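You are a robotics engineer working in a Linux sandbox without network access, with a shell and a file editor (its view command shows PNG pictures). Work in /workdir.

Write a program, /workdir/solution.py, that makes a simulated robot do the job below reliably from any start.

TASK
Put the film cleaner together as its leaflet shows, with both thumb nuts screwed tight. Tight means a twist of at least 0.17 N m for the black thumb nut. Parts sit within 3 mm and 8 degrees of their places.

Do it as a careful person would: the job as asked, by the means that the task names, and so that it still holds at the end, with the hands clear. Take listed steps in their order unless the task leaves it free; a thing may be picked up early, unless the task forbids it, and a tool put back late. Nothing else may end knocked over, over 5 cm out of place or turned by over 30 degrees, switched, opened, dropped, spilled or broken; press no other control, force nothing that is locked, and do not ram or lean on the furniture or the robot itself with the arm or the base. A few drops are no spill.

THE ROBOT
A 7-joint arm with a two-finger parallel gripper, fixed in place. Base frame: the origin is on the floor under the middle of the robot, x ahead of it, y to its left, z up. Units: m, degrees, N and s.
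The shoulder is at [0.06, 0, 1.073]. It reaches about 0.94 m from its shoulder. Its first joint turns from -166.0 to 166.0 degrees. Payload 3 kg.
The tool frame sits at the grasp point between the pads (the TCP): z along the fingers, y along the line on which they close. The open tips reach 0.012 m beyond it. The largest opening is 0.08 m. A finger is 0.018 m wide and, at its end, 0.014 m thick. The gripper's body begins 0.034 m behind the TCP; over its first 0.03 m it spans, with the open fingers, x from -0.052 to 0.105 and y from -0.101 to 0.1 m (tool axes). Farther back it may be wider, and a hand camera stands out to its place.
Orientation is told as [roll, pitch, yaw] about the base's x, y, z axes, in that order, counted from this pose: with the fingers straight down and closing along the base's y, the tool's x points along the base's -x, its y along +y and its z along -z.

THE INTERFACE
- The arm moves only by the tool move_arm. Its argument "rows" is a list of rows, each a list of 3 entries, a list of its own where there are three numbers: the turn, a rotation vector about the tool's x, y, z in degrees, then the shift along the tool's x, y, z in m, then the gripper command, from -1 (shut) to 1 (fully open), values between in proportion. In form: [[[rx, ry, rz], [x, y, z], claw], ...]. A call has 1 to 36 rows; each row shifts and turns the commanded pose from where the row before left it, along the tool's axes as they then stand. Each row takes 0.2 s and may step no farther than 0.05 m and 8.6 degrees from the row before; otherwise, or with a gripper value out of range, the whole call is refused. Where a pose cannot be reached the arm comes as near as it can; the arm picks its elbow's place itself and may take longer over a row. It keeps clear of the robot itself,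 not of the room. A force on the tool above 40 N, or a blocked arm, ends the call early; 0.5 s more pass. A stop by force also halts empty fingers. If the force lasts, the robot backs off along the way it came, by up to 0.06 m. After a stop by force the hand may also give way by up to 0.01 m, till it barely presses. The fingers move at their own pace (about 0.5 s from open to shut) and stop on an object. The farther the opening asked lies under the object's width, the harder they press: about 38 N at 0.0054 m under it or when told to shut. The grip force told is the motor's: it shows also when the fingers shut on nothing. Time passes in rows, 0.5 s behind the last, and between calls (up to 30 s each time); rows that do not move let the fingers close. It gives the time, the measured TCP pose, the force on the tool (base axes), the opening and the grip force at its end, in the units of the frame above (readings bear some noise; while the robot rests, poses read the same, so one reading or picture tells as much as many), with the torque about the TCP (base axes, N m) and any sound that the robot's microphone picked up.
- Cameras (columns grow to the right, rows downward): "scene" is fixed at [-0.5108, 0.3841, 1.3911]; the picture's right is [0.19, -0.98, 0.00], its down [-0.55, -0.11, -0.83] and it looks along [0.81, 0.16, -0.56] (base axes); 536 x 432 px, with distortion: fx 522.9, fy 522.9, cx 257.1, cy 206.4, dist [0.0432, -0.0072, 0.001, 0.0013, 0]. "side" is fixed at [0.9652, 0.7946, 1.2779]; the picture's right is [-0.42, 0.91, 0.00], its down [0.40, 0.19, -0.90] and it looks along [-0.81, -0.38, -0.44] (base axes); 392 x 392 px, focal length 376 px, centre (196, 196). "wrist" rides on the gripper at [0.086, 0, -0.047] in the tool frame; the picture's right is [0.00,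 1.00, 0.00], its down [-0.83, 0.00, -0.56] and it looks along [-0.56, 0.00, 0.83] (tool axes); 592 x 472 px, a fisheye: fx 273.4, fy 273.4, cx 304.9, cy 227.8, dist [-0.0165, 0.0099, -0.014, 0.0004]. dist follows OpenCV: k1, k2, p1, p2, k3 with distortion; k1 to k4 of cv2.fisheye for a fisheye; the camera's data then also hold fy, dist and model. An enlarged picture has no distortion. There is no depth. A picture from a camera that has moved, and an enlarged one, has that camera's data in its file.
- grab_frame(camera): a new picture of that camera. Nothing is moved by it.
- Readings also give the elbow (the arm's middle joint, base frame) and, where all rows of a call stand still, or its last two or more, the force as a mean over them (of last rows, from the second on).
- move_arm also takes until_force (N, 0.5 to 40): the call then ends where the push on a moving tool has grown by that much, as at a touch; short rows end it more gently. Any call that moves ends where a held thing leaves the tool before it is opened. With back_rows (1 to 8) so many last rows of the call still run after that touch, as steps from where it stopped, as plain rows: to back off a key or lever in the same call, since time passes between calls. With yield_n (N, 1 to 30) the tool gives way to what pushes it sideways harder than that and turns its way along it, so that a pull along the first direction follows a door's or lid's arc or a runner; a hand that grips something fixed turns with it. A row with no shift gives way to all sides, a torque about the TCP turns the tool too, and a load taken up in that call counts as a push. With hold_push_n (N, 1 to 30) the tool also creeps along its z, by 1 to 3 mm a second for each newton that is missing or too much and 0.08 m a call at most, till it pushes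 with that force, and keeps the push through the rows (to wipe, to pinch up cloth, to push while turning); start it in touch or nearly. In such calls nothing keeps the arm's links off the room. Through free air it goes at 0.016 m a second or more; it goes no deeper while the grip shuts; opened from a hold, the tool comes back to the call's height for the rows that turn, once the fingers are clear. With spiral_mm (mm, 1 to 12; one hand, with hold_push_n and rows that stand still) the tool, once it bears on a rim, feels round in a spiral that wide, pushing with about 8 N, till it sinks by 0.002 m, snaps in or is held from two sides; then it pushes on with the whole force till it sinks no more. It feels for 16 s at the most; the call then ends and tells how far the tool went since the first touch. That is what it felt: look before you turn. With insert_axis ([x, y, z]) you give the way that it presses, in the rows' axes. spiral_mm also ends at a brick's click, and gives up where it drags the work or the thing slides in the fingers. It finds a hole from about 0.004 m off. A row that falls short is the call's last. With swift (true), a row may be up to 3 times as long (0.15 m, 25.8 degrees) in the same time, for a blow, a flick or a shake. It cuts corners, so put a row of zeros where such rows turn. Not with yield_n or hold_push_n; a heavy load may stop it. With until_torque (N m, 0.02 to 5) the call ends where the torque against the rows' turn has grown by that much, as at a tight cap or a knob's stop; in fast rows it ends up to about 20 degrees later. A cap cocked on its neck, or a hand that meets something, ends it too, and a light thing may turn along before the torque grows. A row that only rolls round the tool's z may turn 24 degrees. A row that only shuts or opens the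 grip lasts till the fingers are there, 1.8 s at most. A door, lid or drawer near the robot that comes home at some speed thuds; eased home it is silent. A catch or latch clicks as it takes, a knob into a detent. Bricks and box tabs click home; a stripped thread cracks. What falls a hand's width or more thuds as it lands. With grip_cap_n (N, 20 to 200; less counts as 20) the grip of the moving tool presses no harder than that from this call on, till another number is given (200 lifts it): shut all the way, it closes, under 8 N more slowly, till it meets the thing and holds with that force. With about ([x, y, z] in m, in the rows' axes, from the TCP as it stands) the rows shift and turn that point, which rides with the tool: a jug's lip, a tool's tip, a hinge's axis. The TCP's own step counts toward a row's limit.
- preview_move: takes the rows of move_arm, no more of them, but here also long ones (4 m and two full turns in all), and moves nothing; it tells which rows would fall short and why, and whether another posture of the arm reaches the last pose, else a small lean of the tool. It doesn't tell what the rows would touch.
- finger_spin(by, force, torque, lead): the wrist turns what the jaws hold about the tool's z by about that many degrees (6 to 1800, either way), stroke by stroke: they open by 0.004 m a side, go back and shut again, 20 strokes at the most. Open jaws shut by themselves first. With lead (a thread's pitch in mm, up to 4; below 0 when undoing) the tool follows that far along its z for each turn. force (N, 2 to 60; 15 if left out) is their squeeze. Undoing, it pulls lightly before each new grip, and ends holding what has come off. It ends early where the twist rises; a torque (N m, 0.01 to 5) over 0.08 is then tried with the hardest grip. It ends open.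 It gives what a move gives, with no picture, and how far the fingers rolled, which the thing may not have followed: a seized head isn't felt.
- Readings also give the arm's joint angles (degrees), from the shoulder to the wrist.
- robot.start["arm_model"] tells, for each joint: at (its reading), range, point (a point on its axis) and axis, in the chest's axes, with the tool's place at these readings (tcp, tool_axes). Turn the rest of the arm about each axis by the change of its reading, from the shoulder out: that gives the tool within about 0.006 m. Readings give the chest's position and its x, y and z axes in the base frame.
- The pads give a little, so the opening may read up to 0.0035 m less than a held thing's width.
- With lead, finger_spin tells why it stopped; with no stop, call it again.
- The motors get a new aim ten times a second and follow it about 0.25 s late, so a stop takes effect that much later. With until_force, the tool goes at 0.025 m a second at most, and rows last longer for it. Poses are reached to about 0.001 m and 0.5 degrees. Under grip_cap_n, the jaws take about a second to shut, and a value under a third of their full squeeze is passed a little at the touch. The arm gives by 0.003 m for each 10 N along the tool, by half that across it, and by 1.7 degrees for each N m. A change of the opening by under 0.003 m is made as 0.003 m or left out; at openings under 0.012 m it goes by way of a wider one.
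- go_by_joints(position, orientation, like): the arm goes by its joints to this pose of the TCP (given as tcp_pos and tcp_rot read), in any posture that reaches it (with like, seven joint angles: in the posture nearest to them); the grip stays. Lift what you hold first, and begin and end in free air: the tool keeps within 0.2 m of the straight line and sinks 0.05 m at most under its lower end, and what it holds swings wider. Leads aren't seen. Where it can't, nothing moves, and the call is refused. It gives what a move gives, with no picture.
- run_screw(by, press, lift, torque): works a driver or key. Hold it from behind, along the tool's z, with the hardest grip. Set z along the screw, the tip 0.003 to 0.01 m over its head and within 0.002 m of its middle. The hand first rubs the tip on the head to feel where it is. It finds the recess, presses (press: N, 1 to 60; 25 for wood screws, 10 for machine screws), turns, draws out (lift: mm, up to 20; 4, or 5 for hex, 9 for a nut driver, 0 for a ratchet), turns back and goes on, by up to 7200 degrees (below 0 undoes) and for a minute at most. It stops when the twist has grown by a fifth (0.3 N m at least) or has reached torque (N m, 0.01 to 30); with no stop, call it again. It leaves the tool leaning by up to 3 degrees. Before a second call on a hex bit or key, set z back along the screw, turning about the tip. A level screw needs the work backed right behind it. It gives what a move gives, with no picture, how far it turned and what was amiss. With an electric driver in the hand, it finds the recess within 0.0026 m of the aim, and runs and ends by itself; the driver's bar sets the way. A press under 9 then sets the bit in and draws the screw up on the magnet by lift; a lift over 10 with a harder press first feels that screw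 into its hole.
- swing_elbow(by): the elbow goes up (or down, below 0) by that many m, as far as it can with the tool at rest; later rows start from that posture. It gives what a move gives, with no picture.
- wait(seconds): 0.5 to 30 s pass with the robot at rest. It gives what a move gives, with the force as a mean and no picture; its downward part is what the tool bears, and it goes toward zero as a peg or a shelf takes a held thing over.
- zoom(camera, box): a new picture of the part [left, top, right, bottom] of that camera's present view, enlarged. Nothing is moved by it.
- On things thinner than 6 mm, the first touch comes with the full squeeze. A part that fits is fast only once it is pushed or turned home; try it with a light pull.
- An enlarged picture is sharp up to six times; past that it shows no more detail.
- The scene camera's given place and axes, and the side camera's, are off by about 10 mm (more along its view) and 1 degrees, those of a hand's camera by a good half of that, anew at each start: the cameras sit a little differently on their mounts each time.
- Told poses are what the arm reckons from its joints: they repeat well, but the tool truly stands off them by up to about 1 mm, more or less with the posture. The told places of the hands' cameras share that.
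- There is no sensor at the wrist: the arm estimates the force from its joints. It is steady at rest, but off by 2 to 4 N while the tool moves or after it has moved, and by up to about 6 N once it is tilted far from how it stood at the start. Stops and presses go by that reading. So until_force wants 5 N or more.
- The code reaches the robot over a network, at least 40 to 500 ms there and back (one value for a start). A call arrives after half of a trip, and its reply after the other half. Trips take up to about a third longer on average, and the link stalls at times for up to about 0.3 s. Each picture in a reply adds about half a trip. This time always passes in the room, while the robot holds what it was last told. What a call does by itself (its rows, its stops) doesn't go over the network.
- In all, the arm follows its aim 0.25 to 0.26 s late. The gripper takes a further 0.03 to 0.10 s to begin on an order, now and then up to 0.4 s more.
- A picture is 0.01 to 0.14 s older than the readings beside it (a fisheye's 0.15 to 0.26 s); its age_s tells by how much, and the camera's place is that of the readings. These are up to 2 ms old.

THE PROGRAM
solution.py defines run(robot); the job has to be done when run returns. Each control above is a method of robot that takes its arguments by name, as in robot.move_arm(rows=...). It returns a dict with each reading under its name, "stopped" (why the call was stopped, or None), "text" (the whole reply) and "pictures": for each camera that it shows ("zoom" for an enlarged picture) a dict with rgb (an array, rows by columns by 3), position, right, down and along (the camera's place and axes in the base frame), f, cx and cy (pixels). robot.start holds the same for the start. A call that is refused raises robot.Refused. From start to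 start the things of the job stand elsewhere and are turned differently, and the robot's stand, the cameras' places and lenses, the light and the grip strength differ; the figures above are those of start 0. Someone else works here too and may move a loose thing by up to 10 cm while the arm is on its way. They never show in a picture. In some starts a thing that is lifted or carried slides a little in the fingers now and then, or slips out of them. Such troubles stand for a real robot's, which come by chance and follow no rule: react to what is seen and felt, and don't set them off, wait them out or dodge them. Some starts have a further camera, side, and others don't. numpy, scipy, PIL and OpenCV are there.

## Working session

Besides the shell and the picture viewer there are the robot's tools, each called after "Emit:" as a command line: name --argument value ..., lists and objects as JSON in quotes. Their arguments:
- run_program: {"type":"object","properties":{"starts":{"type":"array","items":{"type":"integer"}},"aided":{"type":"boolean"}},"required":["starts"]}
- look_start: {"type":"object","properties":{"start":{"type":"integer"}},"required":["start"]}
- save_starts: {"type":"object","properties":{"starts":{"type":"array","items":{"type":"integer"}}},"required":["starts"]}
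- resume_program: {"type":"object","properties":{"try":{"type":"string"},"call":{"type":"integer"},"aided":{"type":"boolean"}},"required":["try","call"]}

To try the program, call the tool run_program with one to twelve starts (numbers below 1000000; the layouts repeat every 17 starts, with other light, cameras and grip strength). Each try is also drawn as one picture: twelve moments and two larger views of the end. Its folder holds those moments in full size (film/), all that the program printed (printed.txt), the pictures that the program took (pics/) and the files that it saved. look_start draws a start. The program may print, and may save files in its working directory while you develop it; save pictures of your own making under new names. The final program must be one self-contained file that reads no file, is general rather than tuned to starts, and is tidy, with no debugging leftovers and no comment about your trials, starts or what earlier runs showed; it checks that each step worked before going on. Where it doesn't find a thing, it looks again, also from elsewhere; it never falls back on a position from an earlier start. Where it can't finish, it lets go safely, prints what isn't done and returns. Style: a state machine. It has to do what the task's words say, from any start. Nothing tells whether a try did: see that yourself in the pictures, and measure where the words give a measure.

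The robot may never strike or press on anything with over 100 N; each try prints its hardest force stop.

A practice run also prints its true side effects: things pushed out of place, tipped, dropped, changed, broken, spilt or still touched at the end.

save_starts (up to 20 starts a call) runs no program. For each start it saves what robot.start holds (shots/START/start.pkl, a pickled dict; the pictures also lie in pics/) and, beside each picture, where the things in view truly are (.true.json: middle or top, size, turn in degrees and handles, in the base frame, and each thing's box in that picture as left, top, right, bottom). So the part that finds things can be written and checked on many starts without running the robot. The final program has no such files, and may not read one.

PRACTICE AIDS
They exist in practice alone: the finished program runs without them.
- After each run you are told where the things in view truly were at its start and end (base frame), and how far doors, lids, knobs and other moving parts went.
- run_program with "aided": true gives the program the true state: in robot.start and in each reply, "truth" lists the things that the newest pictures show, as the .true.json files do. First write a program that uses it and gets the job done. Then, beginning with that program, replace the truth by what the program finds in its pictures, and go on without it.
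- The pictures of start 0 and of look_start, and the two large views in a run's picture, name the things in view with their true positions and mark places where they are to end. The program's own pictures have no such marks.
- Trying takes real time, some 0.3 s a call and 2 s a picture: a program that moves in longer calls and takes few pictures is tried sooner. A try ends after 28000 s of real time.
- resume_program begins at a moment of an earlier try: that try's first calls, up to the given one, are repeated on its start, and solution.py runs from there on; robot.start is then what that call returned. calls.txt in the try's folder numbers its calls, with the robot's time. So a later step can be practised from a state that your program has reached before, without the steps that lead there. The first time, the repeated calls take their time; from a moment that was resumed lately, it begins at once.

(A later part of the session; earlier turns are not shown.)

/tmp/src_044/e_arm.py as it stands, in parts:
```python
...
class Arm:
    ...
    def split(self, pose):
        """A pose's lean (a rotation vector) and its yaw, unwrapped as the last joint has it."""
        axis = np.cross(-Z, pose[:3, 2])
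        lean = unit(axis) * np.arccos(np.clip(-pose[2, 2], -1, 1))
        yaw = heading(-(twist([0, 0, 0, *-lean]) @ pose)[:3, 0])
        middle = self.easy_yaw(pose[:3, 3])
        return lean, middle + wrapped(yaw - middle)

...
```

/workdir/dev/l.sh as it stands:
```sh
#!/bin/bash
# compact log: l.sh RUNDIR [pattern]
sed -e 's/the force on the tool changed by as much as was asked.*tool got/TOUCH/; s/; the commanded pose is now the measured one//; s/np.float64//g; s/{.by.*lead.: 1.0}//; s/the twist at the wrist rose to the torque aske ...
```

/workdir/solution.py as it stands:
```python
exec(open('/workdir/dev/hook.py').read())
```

```bash
cd /workdir && bash dev/l.sh runs/044_start514 'task|!!|lie|found' 150 | cut -c1-150 | head -70; bash dev/l.sh runs/044_start516 'calib|spot|!!|lie' 170 | head -20
```

```text
[ 30 39] found 9 in 4 views 5.3s: blue [ 229 -121 13] | blue [-11 73 20] | white [209 86 23] | white [206 163 13] | yellow [-30 81 4] | red [339 175 1
[ 30 39] task white seats=True cost 1.1 play 16 w 26 hold [12.0 0.0 2.7] tool [221.2 86.4 25.8] z[ 0.9 -0.2 -100.0] cam 0 6.2s
[ 64 107] found 8 in 4 views 3.5s: blue [ 229 -121 11] | blue [-11 73 19] | white [206 163 13] | yellow [-29 81 4] | red [338 175 11] | red [348 262 1
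[ 64 107] task blue seats=False cost 4.9 play 16 w 22 hold [0.0 0.0 2.7] tool [-11.0 73.0 22.0] z[ 0.6 -0.2 -100.0] cam -8 2.9s
[ 94 161] found 8 in 4 views 2.3s: blue [ 229 -121 11] | blue [ 329 -130 11] | white [206 163 13] | yellow [-30 81 4] | red [338 175 11] | red [348 26
[ 94 161] task yellow seats=False cost 1.0 play 0 w 0 hold [ 1.8 -25.3 11.7] tool [-23.9 56.4 15.8] z[-12.3 -16.8 -97.8] cam -81 SHOVE [-6.7 43.5 0.0]
[114 203] found 8 in 4 views 2.9s: blue [ 229 -121 12] | blue [ 329 -130 11] | white [206 163 13] | yellow [-36 120 4] | red [338 175 11] | red [348 2
[114 203] task blue seats=True cost 0.8 play 16 w 22 hold [12.0 0.0 2.7] tool [ 328.7 -141.8 13.7] z[ 0.0 0.0 -100.0] cam -90 4.3s
[150 273] found 7 in 4 views 4.1s: blue [ 229 -121 11] | white [206 163 13] | yellow [-36 120 4] | red [338 175 11] | red [347 262 10] | black [326 -2
[150 273] task blue seats=True cost 0.7 play 16 w 22 hold [-12.0 0.0 2.7] tool [ 222.7 -131.5 13.7] z[ 0.0 0.0 -100.0] cam -119 2.2s
[186 342] found 6 in 4 views 2.3s: white [206 163 13] | yellow [-36 120 4] | red [338 175 11] | red [347 262 10] | black [326 -24 8] | black [371 90 7
[186 342] task white seats=True cost 2.6 play 16 w 26 hold [-21.0 2.0 8.0] tool [226.0 155.6 21.0] z[ 6.5 23.3 -97.0] cam 164 1.4s
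[224 415] found 5 in 4 views 1.3s: yellow [-36 120 4] | red [347 262 10] | red [338 175 11] | black [326 -24 8] | black [371 90 7]
[229 433] lie 0.79 rank 0 [347.3 261.3 12.5] yaw 53.9 xz -0.4 tilt 1.0 ERR [-0.9 -1.6 0.3] dyaw 0.1 ttilt 0 1.7s
[233 443] lie 0.83 rank 0 [339.0 174.6 12.9] yaw 75.8 xz 0.3 tilt 0.4 ERR [-1.0 -1.3 0.7] dyaw 0.0 ttilt 0 1.6s
[233 443] task red seats=True cost 0.1 play 16 w 22 hold [ 0.0 0.0 12.7] tool [339.0 174.6 25.6] z[ 0.5 0.4 -100.0] cam -104 0.9s
[239 451] !! Setback('the pressure block is not where it was')
[250 469] found 5 in 4 views 1.5s: yellow [-36 120 4] | red [347 261 11] | red [244 161 8] | black [325 -24 7] | black [370 91 7]
[254 483] lie 0.83 rank 0 [347.1 261.7 12.6] yaw 54.2 xz 0.1 tilt 0.8 ERR [-1.1 -1.2 0.4] dyaw 0.3 ttilt 0 1.3s
[258 491] lie 0.80 rank 2 [244.6 162.6 10.9] yaw 22.5 xz 1.3 tilt 90.3 ERR [-1.3 -1.6 -0.3] dyaw 0.7 ttilt 90 1.2s
[258 491] task red seats=False cost 7.5 play 16 w 17 hold [ 0.0 2.7 10.0] tool [248.4 153.3 13.5] z[ 1.8 1.3 -100.0] cam -67 1.2s
[289 543] found 5 in 4 views 1.5s: yellow [-36 120 4] | red [347 262 10] | red [ -87 -131 13] | black [326 -24 8] | black [371 91 7]
[294 559] lie 0.72 rank 0 [347.5 261.1 12.5] yaw 54.8 xz -0.3 tilt 0.3 ERR [-0.7 -1.8 0.3] dyaw 0.9 ttilt 0 1.4s
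[299 571] lie 0.87 rank 1 [ -91.6 -130.9 11.8] yaw 89.0 xz 0.9 tilt 43.0 ERR [-0.7 -0.9 0.6] dyaw -0.8 ttilt 43 1.4s
[299 571] task red seats=False cost 4.9 play 16 w 17 hold [ 0.0 1.8 12.0] tool [ -84.7 -131.1 21.8] z[ -1.7 1.6 -100.0] cam -1 1.2s
[330 623] found 5 in 4 views 1.3s: yellow [-36 120 4] | red [ -92 -132 12] | red [347 263 12] | black [327 -24 7] | black [372 91 7]
[335 641] lie 0.72 rank 0 [ -91.4 -130.2 13.8] yaw 91.1 xz 0.5 tilt 1.1 ERR [ 0.4 -0.2 1.6] dyaw 1.2 ttilt 0 1.5s
[335 641] task red seats=True cost 0.1 play 16 w 22 hold [ 0.0 0.0 12.7] tool [ -91.2 -130.3 26.5] z[ -1.7 0.8 -100.0] cam -89 0.2s
[370 696] found 4 in 4 views 0.9s: yellow [-36 120 4] | red [348 262 10] | black [326 -24 8] | black [372 90 7]
[375 713] lie 0.86 rank 0 [347.1 261.7 12.4] yaw 54.6 xz 0.1 tilt 1.0 ERR [-1.2 -1.2 0.2] dyaw 0.7 ttilt 0 1.4s
[375 713] task red seats=False cost 8.1 play 16 w 30 hold [-1.7 -1.4 11.6] tool [347.4 259.3 24.0] z[ -7.2 81.7 -57.3] cam 108 0.7s
[405 767] found 4 in 4 views 2.5s: yellow [-36 120 4] | red [ -90 -128 15] | black [326 -24 7] | black [372 93 8]
[409 780] lie 0.89 rank 0 [ -89.9 -127.7 13.6] yaw 133.6 xz 1.1 tilt 1.1 ERR [-1.1 -0.7 1.4] dyaw -0.2 ttilt 0 1.5s
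[409 780] task red seats=True cost 0.1 play 16 w 22 hold [ 0.0 0.0 12.7] tool [ -89.8 -127.9 26.3] z[ -1.0 1.7 -100.0] cam -46 0.3s
[449 843] found 3 in 4 views 1.0s: yellow [-36 120 4] | black [326 -24 8] | black [372 90 7]
[449 843] task yellow seats=True cost 0.6 play 16 w 26 hold [30.0 0.0 8.7] tool [ -6.2 125.1 12.8] z[ 0.0 0.0 -100.0] cam 10 0.8s
[484 898] found 2 in 4 views 0.5s: black [326 -24 8] | black [371 90 7]
[489 913] lie 0.97 rank 0 [326.1 -24.6 7.7] yaw 26.1 xz -0.2 tilt 0.3 ERR [-0.3 -1.5 0.4] dyaw -4.8 ttilt 0 1.1s
[489 913] task black seats=True cost 0.0 play 16 w 23 hold [0.0 0.0 8.7] tool [326.1 -24.5 16.4] z[ -0.1 -0.5 -100.0] cam -109 0.5s
[558 1172] found 1 in 4 views 1.6s: black [371 90 8]
[562 1187] lie 0.92 rank 0 [372.0 90.2 7.7] yaw 10.6 xz 0.1 tilt 0.5 ERR [-0.8 -0.6 0.5] dyaw -0.3 ttilt 0 1.0s
[562 1187] task black seats=True cost 0.0 play 16 w 23 hold [0.0 0.0 8.7] tool [372.0 90.3 16.4] z[ 0.3 -0.9 -100.0] cam -154 0.3s
[ 3 0] spot 0.71 [ 96.0 616.0] 0 0.4s
[ 3 0] spot 0.45 [ 576.0 -428.0] 138 0.4s
[ 3 0] spot 0.67 [ 88.0 596.0] 0 0.3s
[ 6 6] spot 0.66 [102.0 604.0] 2 0.1s
[ 20 21] spot 0.66 [100.0 606.0] 1 0.0s
[ 20 21] spot 0.52 [100.0 592.0] 1 0.1s
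[ 20 21] spot 0.62 [ 54.0 604.0] -1 0.1s
[ 20 21] spot 0.71 [ 96.0 596.0] 1 0.1s
[ 20 21] spot 0.73 [154.0 614.0] 2 0.1s
[ 20 21] spot 0.67 [100.0 606.0] 1 0.0s
[ 20 21] calib 0.76 [100.4 609.9 743.4] 0.53 mount [3.0 3.0 3.7] rot [-0.2 0.4 0.1] shoulder [ -45.9 -609.7 329.6] 9.5s
[ 20 21] !! Setback('the pictures of the frame do not agree')
[ 24 33] spot 0.71 [ 96.0 616.0] 0 0.4s
[ 24 33] spot 0.46 [100.0 596.0] 0 0.4s
[ 24 33] spot 0.67 [ 88.0 596.0] 0 0.4s
[ 27 38] spot 0.67 [104.0 604.0] 0 0.1s
[ 41 53] spot 0.68 [102.0 608.0] 0 0.0s
[ 41 53] spot 0.54 [100.0 596.0] 1 0.1s
[ 41 53] spot 0.62 [ 48.0 606.0] 0 0.1s
[ 41 53] spot 0.70 [ 96.0 596.0] 1 0.1s
```

```bash
cd /workdir && cat src/*.py > solution.py && python3 -m py_compile solution.py && rm -rf __pycache__ && sed -n 1,40p solution.py && grep -nE "open\(|pickle|exec\(|truth|import |print\(" solution.py && echo ---- && grep -nE "#|\"\"\"" src/a_geom.py src/b_models.py src/f_plan.py | cut -d: -f3- | cut -c1-150
```

```text
"""Assembles the film cleaner: four rolls, two pressure blocks, the bridge and two thumb nuts.

Everything is found with the cameras. Shapes are matched to picture edges, grasps are planned
against a model of the hand and the bench, and a state machine checks every step.
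Lengths are in metres, angles in degrees, poses are 4 x 4 matrices.
"""
import contextlib
import enum
import functools
import itertools
from collections import namedtuple

import cv2
import numpy as np
from scipy.spatial import ConvexHull
from scipy.spatial.transform import Rotation

X, Y, Z = np.eye(3)
FINGERS_DOWN = np.diag([-1.0, 1.0, -1.0, 1.0])


# ---------------------------------------------------------------- poses

def shift(x=0.0, y=0.0, z=0.0):
    pose = np.eye(4)
    pose[:3, 3] = x, y, z
    return pose


def turn(axis, degrees):
    pose = np.eye(4)
    pose[:3, :3] = cv2.Rodrigues(np.radians(degrees) * np.asarray(axis, float))[0]
    return pose


def twist(six):
    """The pose of a shift and a rotation vector (radians)."""
    pose = shift(*six[:3])
    pose[:3, :3] = cv2.Rodrigues(np.asarray(six[3:], float))[0]
    return pose
7:import contextlib
8:import enum
9:import functools
10:import itertools
11:from collections import namedtuple
13:import cv2
14:import numpy as np
15:from scipy.spatial import ConvexHull
16:from scipy.spatial.transform import Rotation
1701:                print(f"{state.name.lower().replace('_', ' ')}: {trouble}")
2165:        print(f"check seat: the {step.kind.name} is not in its place")
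2191:        print("Not seen in its place at the last look: " + ", ".join(missing) if missing
2201:        print("Not done: " + ", ".join(step.kind.name for step in STEPS[len(self.seated):]))
----
"""Assembles the film cleaner: four rolls, two pressure blocks, the bridge and two thumb nuts.
"""
# ---------------------------------------------------------------- poses
    """The pose of a shift and a rotation vector (radians)."""
    """The rotation vector (degrees, in a's axes) that turns pose a into pose b."""
    """How far a direction is from straight up."""
    """The shortest turn that takes one direction into another."""
    """A turn about the vertical through a point."""
# ---------------------------------------------------------------- shapes
    """A convex body. A hollow one marks a hole's mouth; a steel one lacks its part's colour."""
    """A round body about z from (radius, height) pairs."""
    """A round body about x from (radius, x) pairs."""
    """Several solids, with points along their edges and all over their skin."""
        """Which points the shape hides from the eye (all in the shape's frame)."""
        """How far the points lie outside the shape (a lower bound; below zero inside)."""
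        """Edge points seen from the eye, their tangents, outward normals on the rim, and which are steel."""
# ---------------------------------------------------------------- the kit, the bench and the hand
    """The frame, from the bench top under its middle; x runs from upright to upright."""
    """The gripper with its camera, in the tool frame; all but the fingers swell by the margin."""
# Ends of some edges on the finger at +y, with y counted from its pad's face.
# What is screwed to the bench beside the frame, in the frame's axes: tray, plate, racks.
# The room that the other work on the bench takes up, in the frame's axes.
# The leaflet on its stand, from the middle of its lower edge.
# The back of the bench: the leaflet is sought round here, and the hand keeps off till it is found.
# A way to pinch a part: the axis along which the jaws close, and the pads' middle on the part.
# A way for a part to lie on the bench: how it is turned, a rank that grows with the work of getting
# it the right way up, how far off it may be set down (degrees), and the yaws that look different.
    """One sort of part. The core is a cloud of points within its coloured body."""
    """Pinches all round a small part; square ones on its flats are much preferred."""
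# The leaflet's steps: each part with its place on the frame.
# ---------------------------------------------------------------- planning
# The hold is the tool's pose in the part's frame; the gap is the opening to come and go with.
# Where a held part is let go, and from how far above it is lowered.
# A part to pick up, either to seat it or to lay it elsewhere, or else to shove along a vector.
    """A few points just inside the lower part of the hand, for a quick first test of grasps."""
    """A part as it will lie when it has been let go on the bench."""
    """Whether shut jaws with this gap may be holding a thing of this width."""
    """The grasp that results when a part that was taken askew turns between the pads till it fits."""
    """Every hold on a kind of part that is worth trying, with its width and its cost."""
    """How far the hand reaches down from a part's middle, given the way up in the part's axes."""
    """Which holds are fit to seat a part with: the camera must see it, and the fingers have room."""
    """For each hold, the cost of laying the part on the bench, and the way up in the part's axes."""
    """The things on the bench, and the ways for the hand among them."""
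        """The distance between a shape and the nearest thing, up to a limit."""
        """The height of the highest thing over each cell of the bench."""
        """How far a part is from just touching what is under it."""
        """Whether the arm gets there with its wrist and forearm clear of everything."""
        """A pose of the tool that has the camera at or near the eye, facing the target."""
        """The grasps that the hand can get to, roughly the best first."""
        """This hold with the best opening for it, if the way in and the way up are clear."""
        """The best way to bring a held part down to its place, keeping near a pose of the tool."""
        """Bare places on the bench, the handiest first."""
        """Ways to lay a held part on a bare place, as near to the right way up as may be."""
        """Ways to lay a held part on a bare place with a given direction of it pointing up."""
        """The best way to take a part to its seat, if a step is given, or else to a bare place."""
        """Where to lay a held part; if a step is given, so that the next grasp brings it nearer to its seat."""
        """Whether the fingers can come to a pose along their own axis."""
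        """Poses and gaps that put the shut fingers, or one of the open ones, behind a spot of a part."""
        """Shoves of a part at a spot, by their length; the part slides, or swings about a pivot."""
        """A shove that brings a part to where it can be taken, or at least to a handier place."""
        """Waypoints up to a level: straight up as far as the arm can, then towards easier reach."""
        """Waypoints that rise from start, cross over everything as low as may be, and sink to end."""
```

Emit:
run_program --starts '[605,606,607,608,609,610,611,612,613,615,617,618]' --aided false

```text
start 605: the program ran to its end; ended at 1171 s after 461 calls; force stops 0; side effects: none; picture: runs/045_start605/film.png
truly, at the start (base frame, m): white adhesive roll middle [0.332, 0.677, 0.756], turned -92.0 degrees; blue tacky roll middle [0.102, 0.655, 0.756], turned 169.0 degrees; blue tacky roll middle [0.37, 0.415, 0.751], turned 24.0 degrees; white adhesive roll middle [0.134, 0.568, 0.763], turned -92.0 degrees; red pressure block middle [0.492, 0.384, 0.752], turned 156.0 degrees; red pressure block middle [0.224, 0.738, 0.752], turned -17.0 degrees; yellow bridge middle [0.063, 0.666, 0.744], turned -118.0 degrees; black thumb nut middle [0.483, 0.482, 0.747], turned -162.0 degrees; black thumb nut middle [0.225, 0.695, 0.747], turned -160.0 degrees
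truly, at the end (base frame, m): white adhesive roll middle [0.15, 0.56, 0.84], turned 0.0 degrees; blue tacky roll middle [0.151, 0.56, 0.816], turned 180.0 degrees; blue tacky roll middle [0.151, 0.56, 0.794], turned -180.0 degrees; white adhesive roll middle [0.149, 0.56, 0.77], turned 180.0 degrees; red pressure block middle [0.089, 0.561, 0.856], turned -180.0 degrees; red pressure block middle [0.213, 0.559, 0.856], turned 180.0 degrees; yellow bridge middle [0.15, 0.56, 0.873], turned 180.0 degrees; black thumb nut middle [0.062, 0.56, 0.885], turned -76.0 degrees; black thumb nut middle [0.238, 0.56, 0.885], turned 36.0 degrees; green driver card middle [-0.072, 0.605, 0.766], turned 0.0 degrees; blue pattern card middle [-0.072, 0.639, 0.766], turned 0.0 degrees; green driver card middle [-0.072, 0.571, 0.766], turned 0.0 degrees; green driver card middle [-0.072, 0.673, 0.766], turned 0.0 degrees; green driver card middle [-0.072, 0.707, 0.766], turned 0.0 degrees; purple blade fuse middle [-0.085, 0.516, 0.755], turned 0.0 degrees; purple blade fuse middle [-0.085, 0.482, 0.755], turned 0.0 degrees
The film cleaner is put together, and both thumb nuts are tight.

start 606: the program ran to its end; ended at 1302 s after 498 calls; force stops 0; side effects: none; picture: runs/045_start606/film.png
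truly, at the start (base frame, m): white adhesive roll middle [0.26, 0.451, 0.762], turned 0.0 degrees; blue tacky roll middle [0.263, 0.635, 0.751], turned 25.0 degrees; blue tacky roll middle [0.245, 0.308, 0.751], turned -170.0 degrees; white adhesive roll middle [0.053, 0.535, 0.753], turned 29.0 degrees; red pressure block middle [0.39, 0.374, 0.752], turned 96.0 degrees; red pressure block middle [0.439, 0.592, 0.752], turned 167.0 degrees; yellow bridge middle [0.024, 0.599, 0.744], turned 14.0 degrees; black thumb nut middle [0.411, 0.687, 0.747], turned 46.0 degrees; black thumb nut middle [0.342, 0.333, 0.747], turned -79.0 degrees
truly, at the end (base frame, m): white adhesive roll middle [0.049, 0.46, 0.77], turned -180.0 degrees; blue tacky roll middle [0.05, 0.46, 0.816], turned -180.0 degrees; blue tacky roll middle [0.05, 0.46, 0.794], turned -180.0 degrees; white adhesive roll middle [0.051, 0.46, 0.84], turned 0.0 degrees; red pressure block middle [0.112, 0.459, 0.856], turned -180.0 degrees; red pressure block middle [-0.012, 0.461, 0.856], turned 180.0 degrees; yellow bridge middle [0.05, 0.46, 0.873], turned 0.0 degrees; black thumb nut middle [-0.038, 0.46, 0.885], turned -29.0 degrees; black thumb nut middle [0.138, 0.46, 0.885], turned 11.0 degrees; film cleaner leaflet middle [0.099, 0.764, 0.873], turned 0.0 degrees; green driver card middle [-0.172, 0.573, 0.766], turned 0.0 degrees; green driver card middle [-0.172, 0.607, 0.766], turned 0.0 degrees; blue pattern card middle [-0.172, 0.539, 0.766], turned 0.0 degrees; green driver card middle [-0.172, 0.505, 0.766], turned 0.0 degrees; green driver card middle [-0.172, 0.471, 0.766], turned 0.0 degrees; purple blade fuse middle [-0.185, 0.416, 0.755], turned 0.0 degrees
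approach: the bridge is not where it was
The film cleaner is put together, and both thumb nuts are tight.

start 607: the program ran to its end; ended at 1186 s after 508 calls; force stops 0; side effects: none; picture: runs/045_start607/film.png
truly, at the start (base frame, m): white adhesive roll middle [0.26, 0.601, 0.762], turned 0.0 degrees; blue tacky roll middle [0.386, 0.571, 0.754], turned 95.0 degrees; blue tacky roll middle [0.06, 0.469, 0.751], turned 161.0 degrees; white adhesive roll middle [0.152, 0.743, 0.753], turned 123.0 degrees; red pressure block middle [0.414, 0.439, 0.752], turned 110.0 degrees; red pressure block middle [0.417, 0.677, 0.752], turned 36.0 degrees; yellow bridge middle [0.014, 0.743, 0.744], turned -2.0 degrees; black thumb nut middle [0.212, 0.761, 0.747], turned 175.0 degrees; black thumb nut middle [0.362, 0.444, 0.747], turned 44.0 degrees
truly, at the end (base frame, m): white adhesive roll middle [0.049, 0.61, 0.77], turned 0.0 degrees; blue tacky roll middle [0.05, 0.61, 0.816], turned -180.0 degrees; blue tacky roll middle [0.051, 0.61, 0.794], turned -180.0 degrees; white adhesive roll middle [0.05, 0.61, 0.84], turned 180.0 degrees; red pressure block middle [0.112, 0.609, 0.856], turned 180.0 degrees; red pressure block middle [-0.012, 0.609, 0.856], turned 180.0 degrees; yellow bridge middle [0.051, 0.61, 0.873], turned 0.0 degrees; black thumb nut middle [0.138, 0.61, 0.885], turned -3.0 degrees; black thumb nut middle [-0.038, 0.61, 0.885], turned -26.0 degrees; film cleaner leaflet middle [0.177, 0.919, 0.873], turned 2.0 degrees; green driver card middle [-0.172, 0.723, 0.766], turned 0.0 degrees; blue pattern card middle [-0.172, 0.689, 0.766], turned 0.0 degrees; green driver card middle [-0.172, 0.757, 0.766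], turned 0.0 degrees; green driver card middle [-0.172, 0.655, 0.766], turned 0.0 degrees; green driver card middle [-0.172, 0.621, 0.766], turned 0.0 degrees; purple blade fuse middle [-0.185, 0.566, 0.755], turned 0.0 degrees
seat: the arm stopped: stopped in row 11: the held thing left the tool; the commanded pose is now the measured one
The film cleaner is put together, and both thumb nuts are tight.

start 608: the program ran to its end; ended at 1371 s after 562 calls; force stops 0; side effects: none; picture: runs/045_start608/film.png
truly, at the start (base frame, m): white adhesive roll middle [0.495, 0.207, 0.753], turned -166.0 degrees; blue tacky roll middle [0.44, 0.436, 0.755], turned 179.0 degrees; blue tacky roll middle [0.561, 0.481, 0.751], turned 137.0 degrees; white adhesive roll middle [0.74, 0.178, 0.756], turned -113.0 degrees; red pressure block middle [0.892, 0.226, 0.752], turned 95.0 degrees; red pressure block middle [0.567, 0.016, 0.752], turned 18.0 degrees; yellow bridge middle [0.494, 0.448, 0.744], turned -42.0 degrees; black thumb nut middle [0.6, 0.32, 0.747], turned 122.0 degrees; black thumb nut middle [0.511, 0.04, 0.747], turned -167.0 degrees
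truly, at the end (base frame, m): white adhesive roll middle [0.467, 0.324, 0.77], turned -45.0 degrees; blue tacky roll middle [0.466, 0.325, 0.794], turned 135.0 degrees; blue tacky roll middle [0.467, 0.325, 0.816], turned -45.0 degrees; white adhesive roll middle [0.467, 0.326, 0.84], turned -45.0 degrees; red pressure block middle [0.51, 0.281, 0.856], turned -45.0 degrees; red pressure block middle [0.423, 0.368, 0.856], turned 135.0 degrees; yellow bridge middle [0.467, 0.325, 0.873], turned -45.0 degrees; black thumb nut middle [0.529, 0.263, 0.885], turned 110.0 degrees; black thumb nut middle [0.404, 0.387, 0.885], turned -146.0 degrees; blue pattern card middle [0.366, 0.538, 0.766], turned -45.0 degrees; green driver card middle [0.341, 0.514, 0.766], turned -45.0 degrees; green driver card middle [0.39, 0.562, 0.766], turned -45.0 degrees; green driver card middle [0.317, 0.49, 0.766], turned -45.0 degrees; green driver card middle [0.414, 0.586, 0.766], turned -45.0 degrees; purple blade fuse middle [0.269, 0.46, 0.755], turned -45.0 degrees; purple blade fuse middle [0.245, 0.436, 0.755], turned -45.0 degrees
approach: the blue roll is not where it was
The film cleaner is put together, and both thumb nuts are tight.

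start 609: the program ran to its end; ended at 1108 s after 468 calls; force stops 0; side effects: none; picture: runs/045_start609/film.png
truly, at the start (base frame, m): white adhesive roll middle [0.31, 0.551, 0.762], turned 0.0 degrees; blue tacky roll middle [0.119, 0.729, 0.751], turned 179.0 degrees; blue tacky roll middle [0.218, 0.445, 0.751], turned 12.0 degrees; white adhesive roll middle [0.09, 0.605, 0.762], turned -93.0 degrees; red pressure block middle [0.483, 0.556, 0.752], turned -77.0 degrees; red pressure block middle [0.476, 0.499, 0.752], turned -161.0 degrees; yellow bridge middle [0.04, 0.664, 0.744], turned -161.0 degrees; black thumb nut middle [0.448, 0.441, 0.747], turned 99.0 degrees; black thumb nut middle [0.291, 0.678, 0.747], turned 44.0 degrees
truly, at the end (base frame, m): white adhesive roll middle [0.099, 0.56, 0.84], turned 0.0 degrees; blue tacky roll middle [0.099, 0.56, 0.816], turned 0.0 degrees; blue tacky roll middle [0.1, 0.56, 0.794], turned 0.0 degrees; white adhesive roll middle [0.1, 0.56, 0.77], turned -180.0 degrees; red pressure block middle [0.039, 0.559, 0.856], turned 0.0 degrees; red pressure block middle [0.162, 0.559, 0.856], turned 0.0 degrees; yellow bridge middle [0.101, 0.56, 0.873], turned -180.0 degrees; black thumb nut middle [0.012, 0.56, 0.885], turned -171.0 degrees; black thumb nut middle [0.188, 0.56, 0.885], turned 144.0 degrees; green driver card middle [-0.122, 0.605, 0.766], turned 0.0 degrees; blue pattern card middle [-0.122, 0.639, 0.766], turned 0.0 degrees; green driver card middle [-0.122, 0.571, 0.766], turned 0.0 degrees; green driver card middle [-0.122, 0.673, 0.766], turned 0.0 degrees; green driver card middle [-0.122, 0.707, 0.766], turned 0.0 degrees; purple blade fuse middle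 [-0.135, 0.516, 0.755], turned 0.0 degrees; purple blade fuse middle [-0.135, 0.482, 0.755], turned 0.0 degrees
approach: the blue roll is not where it was
The film cleaner is put together, and both thumb nuts are tight.

start 610: the program ran to its end; ended at 1263 s after 444 calls; force stops 0; side effects: none; picture: runs/045_start610/film.png
truly, at the start (base frame, m): white adhesive roll middle [0.045, 0.651, 0.758], turned -60.0 degrees; blue tacky roll middle [0.331, 0.452, 0.753], turned 62.0 degrees; blue tacky roll middle [0.415, 0.707, 0.751], turned 165.0 degrees; white adhesive roll middle [0.431, 0.447, 0.753], turned -92.0 degrees; red pressure block middle [0.5, 0.497, 0.752], turned 93.0 degrees; red pressure block middle [0.471, 0.619, 0.752], turned -154.0 degrees; yellow bridge middle [0.057, 0.702, 0.744], turned 1.0 degrees; black thumb nut middle [0.089, 0.468, 0.747], turned -7.0 degrees; black thumb nut middle [0.398, 0.551, 0.747], turned 108.0 degrees; green driver card middle [-0.122, 0.571, 0.766], turned 0.0 degrees; purple blade fuse middle [-0.135, 0.482, 0.755], turned 0.0 degrees; green driver card middle [-0.122, 0.605, 0.766], turned 0.0 degrees; purple blade fuse middle [-0.135, 0.516, 0.755], turned 0.0 degrees; purple blade fuse middle [-0.135, 0.448, 0.755], turned 0.0 degrees; purple blade fuse middle [-0.135, 0.414, 0.755], turned 0.0 degrees; blue pattern card middle [-0.122, 0.639, 0.766], turned 0.0 degrees
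truly, at the end (base frame, m): white adhesive roll middle [0.1, 0.56, 0.84], turned 0.0 degrees; blue tacky roll middle [0.101, 0.56, 0.794], turned -180.0 degrees; blue tacky roll middle [0.101, 0.56, 0.816], turned 0.0 degrees; white adhesive roll middle [0.1, 0.56, 0.77], turned 0.0 degrees; red pressure block middle [0.039, 0.561, 0.856], turned -180.0 degrees; red pressure block middle [0.162, 0.559, 0.856], turned 0.0 degrees; yellow bridge middle [0.101, 0.56, 0.873], turned -180.0 degrees; black thumb nut middle [0.012, 0.56, 0.885], turned 30.0 degrees; black thumb nut middle [0.188, 0.56, 0.885], turned -145.0 degrees; green driver card middle [-0.122, 0.571, 0.766], turned 0.0 degrees; purple blade fuse middle [-0.135, 0.482, 0.755], turned 0.0 degrees; purple blade fuse middle [-0.135, 0.448, 0.755], turned 0.0 degrees; purple blade fuse middle [-0.135, 0.516, 0.755], turned 0.0 degrees; purple blade fuse middle [-0.135, 0.414, 0.755], turned 0.0 degrees; green driver card middle [-0.122, 0.605, 0.766], turned 0.0 degrees; blue pattern card middle [-0.122, 0.639, 0.766], turned 0.0 degrees
approach: the blue roll is not where it was
The film cleaner is put together, and both thumb nuts are tight.

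start 611: the program ran to its end; ended at 1146 s after 450 calls; force stops 0; side effects: none; picture: runs/045_start611/film.png
truly, at the start (base frame, m): white adhesive roll middle [0.31, 0.501, 0.762], turned 0.0 degrees; blue tacky roll middle [0.464, 0.435, 0.751], turned 56.0 degrees; blue tacky roll middle [0.126, 0.615, 0.759], turned 161.0 degrees; white adhesive roll middle [0.31, 0.597, 0.762], turned 0.0 degrees; red pressure block middle [0.21, 0.352, 0.752], turned 79.0 degrees; red pressure block middle [0.489, 0.63, 0.752], turned 1.0 degrees; yellow bridge middle [0.052, 0.652, 0.744], turned 153.0 degrees; black thumb nut middle [0.238, 0.662, 0.747], turned 19.0 degrees; black thumb nut middle [0.471, 0.33, 0.747], turned -24.0 degrees; green driver card middle [-0.122, 0.521, 0.766], turned 0.0 degrees; purple blade fuse middle [-0.135, 0.432, 0.755], turned 0.0 degrees; purple blade fuse middle [-0.135, 0.398, 0.755], turned 0.0 degrees; purple blade fuse middle [-0.135, 0.466, 0.755], turned 0.0 degrees; green driver card middle [-0.122, 0.555, 0.766], turned 0.0 degrees; purple blade fuse middle [-0.135, 0.364, 0.755], turned 0.0 degrees; blue pattern card middle [-0.122, 0.589, 0.766], turned 0.0 degrees
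truly, at the end (base frame, m): white adhesive roll middle [0.099, 0.51, 0.77], turned -180.0 degrees; blue tacky roll middle [0.1, 0.51, 0.794], turned 0.0 degrees; blue tacky roll middle [0.1, 0.51, 0.816], turned 180.0 degrees; white adhesive roll middle [0.1, 0.51, 0.84], turned -180.0 degrees; red pressure block middle [0.162, 0.509, 0.856], turned -180.0 degrees; red pressure block middle [0.038, 0.509, 0.856], turned -180.0 degrees; yellow bridge middle [0.1, 0.51, 0.873], turned -180.0 degrees; black thumb nut middle [0.188, 0.51, 0.885], turned 66.0 degrees; black thumb nut middle [0.012, 0.51, 0.885], turned -94.0 degrees; film cleaner leaflet middle [0.18, 0.819, 0.873], turned 0.0 degrees; green driver card middle [-0.122, 0.623, 0.766], turned 0.0 degrees; blue pattern card middle [-0.122, 0.589, 0.766], turned 0.0 degrees; green driver card middle [-0.122, 0.657, 0.766], turned 0.0 degrees; green driver card middle [-0.122, 0.555, 0.766], turned 0.0 degrees; green driver card middle [-0.122, 0.521, 0.766], turned 0.0 degrees; purple blade fuse middle [-0.135, 0.466, 0.755], turned 0.0 degrees
approach: the thumb nut is not where it was
The film cleaner is put together, and both thumb nuts are tight.

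start 612: the program ran to its end; ended at 1213 s after 538 calls; force stops 0; side effects: none; picture: runs/045_start612/film.png
truly, at the start (base frame, m): white adhesive roll middle [0.416, 0.41, 0.753], turned 164.0 degrees; blue tacky roll middle [0.206, 0.491, 0.751], turned 61.0 degrees; blue tacky roll middle [0.046, 0.614, 0.751], turned -174.0 degrees; white adhesive roll middle [0.263, 0.729, 0.753], turned 165.0 degrees; red pressure block middle [0.132, 0.715, 0.752], turned -130.0 degrees; red pressure block middle [0.411, 0.763, 0.752], turned -79.0 degrees; yellow bridge middle [0.104, 0.648, 0.744], turned 8.0 degrees; black thumb nut middle [0.242, 0.405, 0.747], turned -66.0 degrees; black thumb nut middle [0.367, 0.694, 0.747], turned 90.0 degrees; purple blade fuse middle [-0.135, 0.414, 0.755], turned 0.0 degrees; purple blade fuse middle [-0.135, 0.448, 0.755], turned 0.0 degrees; brass thumb nut middle [-0.225, 0.41, 0.747], turned 0.0 degrees; purple blade fuse middle [-0.135, 0.482, 0.755], turned 0.0 degrees; brass thumb nut middle [-0.295, 0.41, 0.747], turned 0.0 degrees; purple blade fuse middle [-0.135, 0.516, 0.755], turned 0.0 degrees; green driver card middle [-0.122, 0.571, 0.766], turned 0.0 degrees
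truly, at the end (base frame, m): white adhesive roll middle [0.101, 0.56, 0.77], turned 0.0 degrees; blue tacky roll middle [0.1, 0.56, 0.794], turned -180.0 degrees; blue tacky roll middle [0.101, 0.56, 0.816], turned 180.0 degrees; white adhesive roll middle [0.1, 0.56, 0.84], turned -180.0 degrees; red pressure block middle [0.038, 0.561, 0.856], turned -180.0 degrees; red pressure block middle [0.163, 0.561, 0.856], turned 0.0 degrees; yellow bridge middle [0.1, 0.56, 0.873], turned 0.0 degrees; black thumb nut middle [0.188, 0.56, 0.885], turned 49.0 degrees; black thumb nut middle [0.012, 0.56, 0.885], turned 145.0 degrees; green driver card middle [-0.122, 0.571, 0.766], turned 0.0 degrees; purple blade fuse middle [-0.135, 0.482, 0.755], turned 0.0 degrees; purple blade fuse middle [-0.135, 0.448, 0.755], turned 0.0 degrees; purple blade fuse middle [-0.135, 0.516, 0.755], turned 0.0 degrees; purple blade fuse middle [-0.135, 0.414, 0.755], turned 0.0 degrees; green driver card middle [-0.122, 0.605, 0.766], turned 0.0 degrees; blue pattern card middle [-0.122, 0.639, 0.766], turned 0.0 degrees
seat: the arm stopped: stopped in row 11: the held thing left the tool; the commanded pose is now the measured one
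grip: the fingers did not close on the bridge
The film cleaner is put together, and both thumb nuts are tight.

start 613: the program ran to its end; ended at 1190 s after 536 calls; force stops 0; side effects: none; picture: runs/045_start613/film.png
truly, at the start (base frame, m): white adhesive roll middle [0.51, 0.451, 0.762], turned 0.0 degrees; blue tacky roll middle [0.569, 0.294, 0.751], turned 1.0 degrees; blue tacky roll middle [0.23, 0.546, 0.751], turned -37.0 degrees; white adhesive roll middle [0.398, 0.594, 0.753], turned -134.0 degrees; red pressure block middle [0.422, 0.504, 0.752], turned -171.0 degrees; red pressure block middle [0.651, 0.594, 0.752], turned 108.0 degrees; yellow bridge middle [0.234, 0.582, 0.744], turned 145.0 degrees; black thumb nut middle [0.513, 0.605, 0.747], turned -78.0 degrees; black thumb nut middle [0.414, 0.362, 0.747], turned 135.0 degrees
truly, at the end (base frame, m): white adhesive roll middle [0.3, 0.46, 0.84], turned 0.0 degrees; blue tacky roll middle [0.3, 0.46, 0.794], turned -180.0 degrees; blue tacky roll middle [0.298, 0.46, 0.816], turned 0.0 degrees; white adhesive roll middle [0.299, 0.46, 0.77], turned 0.0 degrees; red pressure block middle [0.361, 0.46, 0.856], turned 0.0 degrees; red pressure block middle [0.238, 0.459, 0.856], turned 0.0 degrees; yellow bridge middle [0.3, 0.46, 0.873], turned -180.0 degrees; black thumb nut middle [0.212, 0.46, 0.885], turned -106.0 degrees; black thumb nut middle [0.388, 0.46, 0.885], turned 159.0 degrees; film cleaner leaflet middle [0.38, 0.769, 0.873], turned 0.0 degrees; green driver card middle [0.078, 0.573, 0.766], turned 0.0 degrees; green driver card middle [0.078, 0.607, 0.766], turned 0.0 degrees; blue pattern card middle [0.078, 0.539, 0.766],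 turned 0.0 degrees; green driver card middle [0.078, 0.505, 0.766], turned 0.0 degrees; green driver card middle [0.078, 0.471, 0.766], turned 0.0 degrees; purple blade fuse middle [0.065, 0.416, 0.755], turned 0.0 degrees
seat: the arm stopped: stopped in row 4: the held thing left the tool; the commanded pose is now the measured one
seat: the arm stopped: stopped in row 6: the held thing left the tool; the commanded pose is now the measured one
The film cleaner is put together, and both thumb nuts are tight.

start 615: the program ran to its end; ended at 1307 s after 512 calls; force stops 0; side effects: none; picture: runs/045_start615/film.png
truly, at the start (base frame, m): white adhesive roll middle [0.121, 0.556, 0.753], turned -168.0 degrees; blue tacky roll middle [0.515, 0.411, 0.751], turned 38.0 degrees; blue tacky roll middle [0.221, 0.627, 0.751], turned 177.0 degrees; white adhesive roll middle [0.109, 0.445, 0.763], turned 91.0 degrees; red pressure block middle [0.477, 0.58, 0.752], turned 175.0 degrees; red pressure block middle [0.363, 0.351, 0.752], turned 174.0 degrees; yellow bridge middle [0.067, 0.575, 0.744], turned -158.0 degrees; black thumb nut middle [0.382, 0.587, 0.747], turned 167.0 degrees; black thumb nut middle [0.222, 0.516, 0.747], turned 164.0 degrees; green driver card middle [-0.122, 0.471, 0.766], turned 0.0 degrees; green driver card middle [-0.122, 0.505, 0.766], turned 0.0 degrees; blue pattern card middle [-0.122, 0.539, 0.766], turned 0.0 degrees; green driver card middle [-0.122, 0.573, 0.766], turned 0.0 degrees; purple blade fuse middle [-0.135, 0.416, 0.755], turned 0.0 degrees; purple blade fuse middle [-0.135, 0.382, 0.755], turned 0.0 degrees; purple blade fuse middle [-0.135, 0.348, 0.755], turned 0.0 degrees
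truly, at the end (base frame, m): white adhesive roll middle [0.1, 0.46, 0.84], turned 0.0 degrees; blue tacky roll middle [0.101, 0.46, 0.794], turned -180.0 degrees; blue tacky roll middle [0.1, 0.46, 0.816], turned 0.0 degrees; white adhesive roll middle [0.099, 0.46, 0.77], turned -180.0 degrees; red pressure block middle [0.162, 0.459, 0.856], turned 0.0 degrees; red pressure block middle [0.039, 0.461, 0.856], turned 0.0 degrees; yellow bridge middle [0.101, 0.46, 0.873], turned -180.0 degrees; black thumb nut middle [0.012, 0.46, 0.885], turned -129.0 degrees; black thumb nut middle [0.188, 0.46, 0.885], turned 13.0 degrees; purple blade fuse middle [-0.135, 0.348, 0.755], turned 0.0 degrees; purple blade fuse middle [-0.135, 0.382, 0.755], turned 0.0 degrees; purple blade fuse middle [-0.135, 0.314, 0.755], turned 0.0 degrees; green driver card middle [-0.122, 0.471, 0.766], turned 0.0 degrees; purple blade fuse middle [-0.135, 0.416, 0.755], turned 0.0 degrees; green driver card middle [-0.122, 0.505, 0.766], turned 0.0 degrees; blue pattern card middle [-0.122, 0.539, 0.766], turned 0.0 degrees
The film cleaner is put together, and both thumb nuts are tight.

start 617: the program ran to its end; ended at 1381 s after 556 calls; force stops 0; side effects: none; picture: runs/045_start617/film.png
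truly, at the start (base frame, m): white adhesive roll middle [0.397, 0.382, 0.762], turned -45.0 degrees; blue tacky roll middle [0.247, 0.421, 0.756], turned -133.0 degrees; blue tacky roll middle [0.273, 0.567, 0.761], turned 14.0 degrees; white adhesive roll middle [0.313, 0.331, 0.753], turned 120.0 degrees; red pressure block middle [0.422, 0.161, 0.752], turned 101.0 degrees; red pressure block middle [0.477, 0.267, 0.752], turned 64.0 degrees; yellow bridge middle [0.333, 0.618, 0.744], turned -55.0 degrees; black thumb nut middle [0.354, 0.179, 0.747], turned 77.0 degrees; black thumb nut middle [0.673, 0.528, 0.747], turned 108.0 degrees
truly, at the end (base frame, m): white adhesive roll middle [0.254, 0.537, 0.77], turned -45.0 degrees; blue tacky roll middle [0.254, 0.537, 0.816], turned -45.0 degrees; blue tacky roll middle [0.256, 0.537, 0.794], turned -45.0 degrees; white adhesive roll middle [0.254, 0.538, 0.84], turned 135.0 degrees; red pressure block middle [0.299, 0.494, 0.856], turned 135.0 degrees; red pressure block middle [0.212, 0.581, 0.856], turned 135.0 degrees; yellow bridge middle [0.254, 0.537, 0.873], turned -45.0 degrees; black thumb nut middle [0.192, 0.6, 0.885], turned 159.0 degrees; black thumb nut middle [0.317, 0.475, 0.885], turned 63.0 degrees; green driver card middle [0.129, 0.726, 0.766], turned -45.0 degrees; blue pattern card middle [0.154, 0.75, 0.766], turned -45.0 degrees; green driver card middle [0.105, 0.702, 0.766], turned -45.0 degrees; green driver card middle [0.178, 0.774, 0.766], turned -45.0 degrees; green driver card middle [0.202, 0.798, 0.766], turned -45.0 degrees; purple blade fuse middle [0.057, 0.672, 0.755], turned -45.0 degrees; purple blade fuse middle [0.033, 0.648, 0.755], turned -45.0 degrees
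set down: the arm stopped: stopped in row 16: the held thing left the tool; the commanded pose is now the measured one
approach: the blue roll is not where it was
The film cleaner is put together, and both thumb nuts are tight.

start 618: the program ran to its end; ended at 1248 s after 447 calls; force stops 0; side effects: none; picture: runs/045_start618/film.png
truly, at the start (base frame, m): white adhesive roll middle [0.487, 0.72, 0.753], turned -75.0 degrees; blue tacky roll middle [0.328, 0.502, 0.751], turned -20.0 degrees; blue tacky roll middle [0.107, 0.647, 0.761], turned -148.0 degrees; white adhesive roll middle [0.31, 0.697, 0.762], turned 0.0 degrees; red pressure block middle [0.274, 0.754, 0.752], turned -134.0 degrees; red pressure block middle [0.427, 0.501, 0.752], turned 176.0 degrees; yellow bridge middle [0.051, 0.747, 0.744], turned 175.0 degrees; black thumb nut middle [0.484, 0.58, 0.747], turned -160.0 degrees; black thumb nut middle [0.14, 0.452, 0.747], turned 33.0 degrees
truly, at the end (base frame, m): white adhesive roll middle [0.1, 0.61, 0.84], turned 0.0 degrees; blue tacky roll middle [0.101, 0.61, 0.816], turned 0.0 degrees; blue tacky roll middle [0.099, 0.61, 0.794], turned 0.0 degrees; white adhesive roll middle [0.1, 0.61, 0.77], turned -180.0 degrees; red pressure block middle [0.039, 0.609, 0.856], turned 0.0 degrees; red pressure block middle [0.162, 0.611, 0.856], turned 0.0 degrees; yellow bridge middle [0.101, 0.61, 0.873], turned 180.0 degrees; black thumb nut middle [0.012, 0.61, 0.885], turned 130.0 degrees; black thumb nut middle [0.188, 0.61, 0.885], turned 133.0 degrees; green driver card middle [-0.122, 0.655, 0.766], turned 0.0 degrees; blue pattern card middle [-0.122, 0.689, 0.766], turned 0.0 degrees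; green driver card middle [-0.122, 0.621, 0.766], turned 0.0 degrees; green driver card middle [-0.122, 0.723, 0.766], turned 0.0 degrees; green driver card middle [-0.122, 0.757, 0.766], turned 0.0 degrees; purple blade fuse middle [-0.135, 0.566, 0.755], turned 0.0 degrees; purple blade fuse middle [-0.135, 0.532, 0.755], turned 0.0 degrees
The film cleaner is put together, and both thumb nuts are tight.
```

```bash
cd /workdir && cp solution.py dev/solution_045.py; ls runs/045_start613 runs/045_start613/film; head -c 1500 runs/045_start613/calls.txt; echo; grep -n -iE "left the tool|thud" runs/045_start6*/calls.txt | cut -c1-260; tail -42 runs/045_start613/calls.txt | cut -c1-200
```

```text
runs/045_start613:
calls.txt
film
film.png
pics
printed.txt
solution.py

runs/045_start613/film:
00_0s.png
01_33s.png
02_79s.png
03_123s.png
04_178s.png
05_276s.png
06_348s.png
07_485s.png
08_679s.png
09_890s.png
10_1043s.png
11_1190s.png
1 0.1 s grab_frame
2 0.3 s grab_frame
3 0.5 s grab_frame
4 2.5 s move_arm
5 5.8 s move_arm
6 5.9 s grab_frame
7 8.0 s move_arm
8 8.1 s grab_frame
9 12.7 s move_arm
10 12.8 s grab_frame
11 13.0 s zoom
12 16.5 s move_arm
13 16.6 s grab_frame
14 16.8 s zoom
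15 20.4 s move_arm
16 20.5 s grab_frame
17 20.7 s zoom
18 21.8 s move_arm
19 21.9 s zoom
20 23.0 s move_arm
21 27.3 s move_arm
22 30.0 s move_arm
23 30.1 s grab_frame
24 33.0 s move_arm
25 33.1 s grab_frame
26 36.1 s move_arm
27 36.2 s grab_frame
28 38.9 s move_arm
29 39.0 s grab_frame
30 51.2 s move_arm
31 55.3 s move_arm
32 56.3 s move_arm
33 56.5 s zoom
34 58.2 s move_arm
35 58.3 s zoom
36 61.3 s move_arm
37 62.3 s move_arm
38 63.1 s move_arm
39 65.1 s move_arm
40 65.3 s zoom
41 72.9 s move_arm
42 73.0 s zoom
43 74.8 s move_arm
44 79.2 s move_arm
45 80.8 s move_arm
46 81.8 s move_arm
47 82.7 s move_arm
48 84.1 s move_arm
49 85.3 s move_arm
50 86.5 s move_arm
51 90.3 s move_arm
52 90.4 s zoom
53 95.9 s move_arm
54 96.1 s zoom
55 97.3 s move_arm
56 102.8 s move_arm
57 102.9 s grab_frame
58 105.6 s move_arm
59 105.7 s grab_frame
60 108.7 s move_arm
61 108.8 s grab_frame
62 111.3 s move_arm
63 111.5 s grab_frame
64 122.8 s move_arm
65 128.2 s move_arm
66 129.3 s move_arm
67 129.4 s zoom
68 131.1 s move_arm
69 131.2 s zoom
70 134.2 s move_arm
71 135.2 s move_arm
72 136.0 s move_arm
73 138.1 s move_arm
74 138.2 s zoom
75 146.9 s move_arm
76 147.8 s move_arm
77 147.9 s zoom
78 149.5 s move_arm
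79 153.0 s move_arm
80 154.4 s move_
495 1137.6 s move_arm
496 1138.5 s move_arm
497 1139.3 s move_arm
498 1140.1 s move_arm
499 1140.9 s move_arm
500 1141.8 s move_arm
501 1142.6 s move_arm
502 1143.4 s move_arm
503 1144.2 s move_arm
504 1145.0 s move_arm
505 1145.9 s move_arm
506 1146.7 s move_arm
507 1147.5 s move_arm
508 1148.3 s move_arm
509 1149.2 s move_arm
510 1150.0 s move_arm
511 1150.8 s move_arm
512 1151.6 s move_arm
513 1152.7 s move_arm
514 1153.5 s move_arm
515 1154.3 s move_arm
516 1155.1 s move_arm
517 1156.0 s move_arm
518 1156.8 s move_arm
519 1157.6 s move_arm
520 1158.4 s move_arm
521 1159.5 s move_arm
522 1160.9 s move_arm
523 1162.1 s move_arm
524 1163.1 s move_arm
525 1168.7 s move_arm
526 1168.8 s zoom
527 1175.9 s move_arm
528 1177.1 s swing_elbow
529 1177.2 s zoom
530 1179.1 s move_arm
531 1179.3 s zoom
532 1182.8 s move_arm
533 1182.9 s zoom
534 1188.5 s move_arm
535 1189.9 s swing_elbow
536 1190.0 s zoom
```

View /workdir/runs/045_start613/film.png

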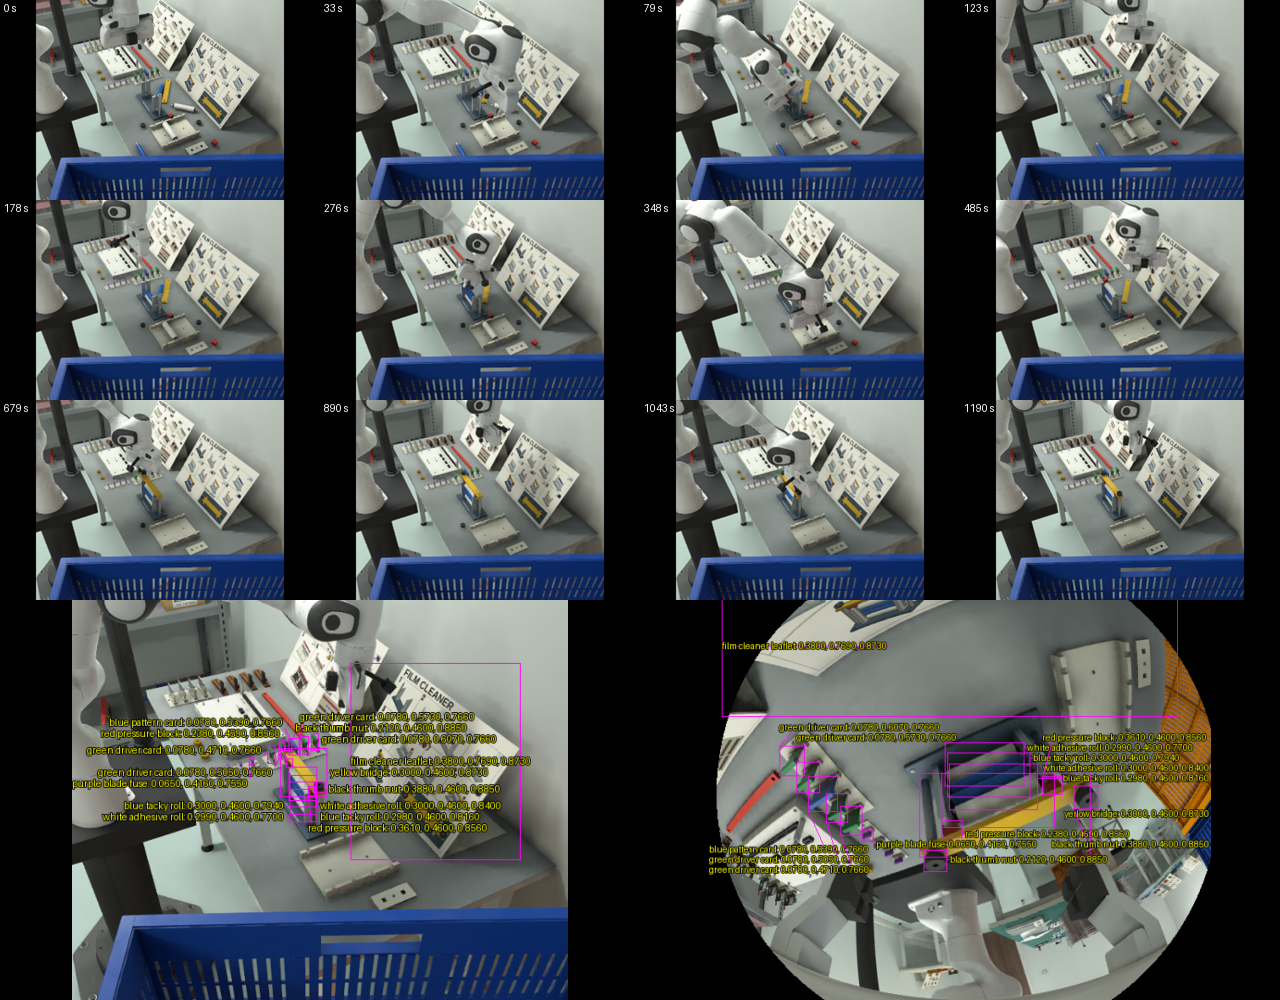

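```bash
cd /workdir && python3 - <<'EOF'
import glob,os,cv2,numpy as np
ims=[]
for d in sorted(glob.glob('runs/045_start*')):
    fs=sorted([f for f in glob.glob(d+'/pics/*.png')],key=lambda f:int(os.path.basename(f).split('_')[0]))
    im=cv2.resize(cv2.imread(fs[-2]),(380,380),interpolation=cv2.INTER_AREA)
    cv2.putText(im,d[-3:],(6,24),0,0.8,(0,255,255),2); ims.append(im)
cv2.imwrite('pics/final_ends.png',np.vstack([np.hstack(ims[i:i+4]) for i in (0,4,8)]))
EOF
cmp solution.py runs/045_start613/solution.py && echo same; cat runs/045_start612/printed.txt
```

```text
same
seat: the arm stopped: stopped in row 11: the held thing left the tool; the commanded pose is now the measured one
grip: the fingers did not close on the bridge
The film cleaner is put together, and both thumb nuts are tight.
```

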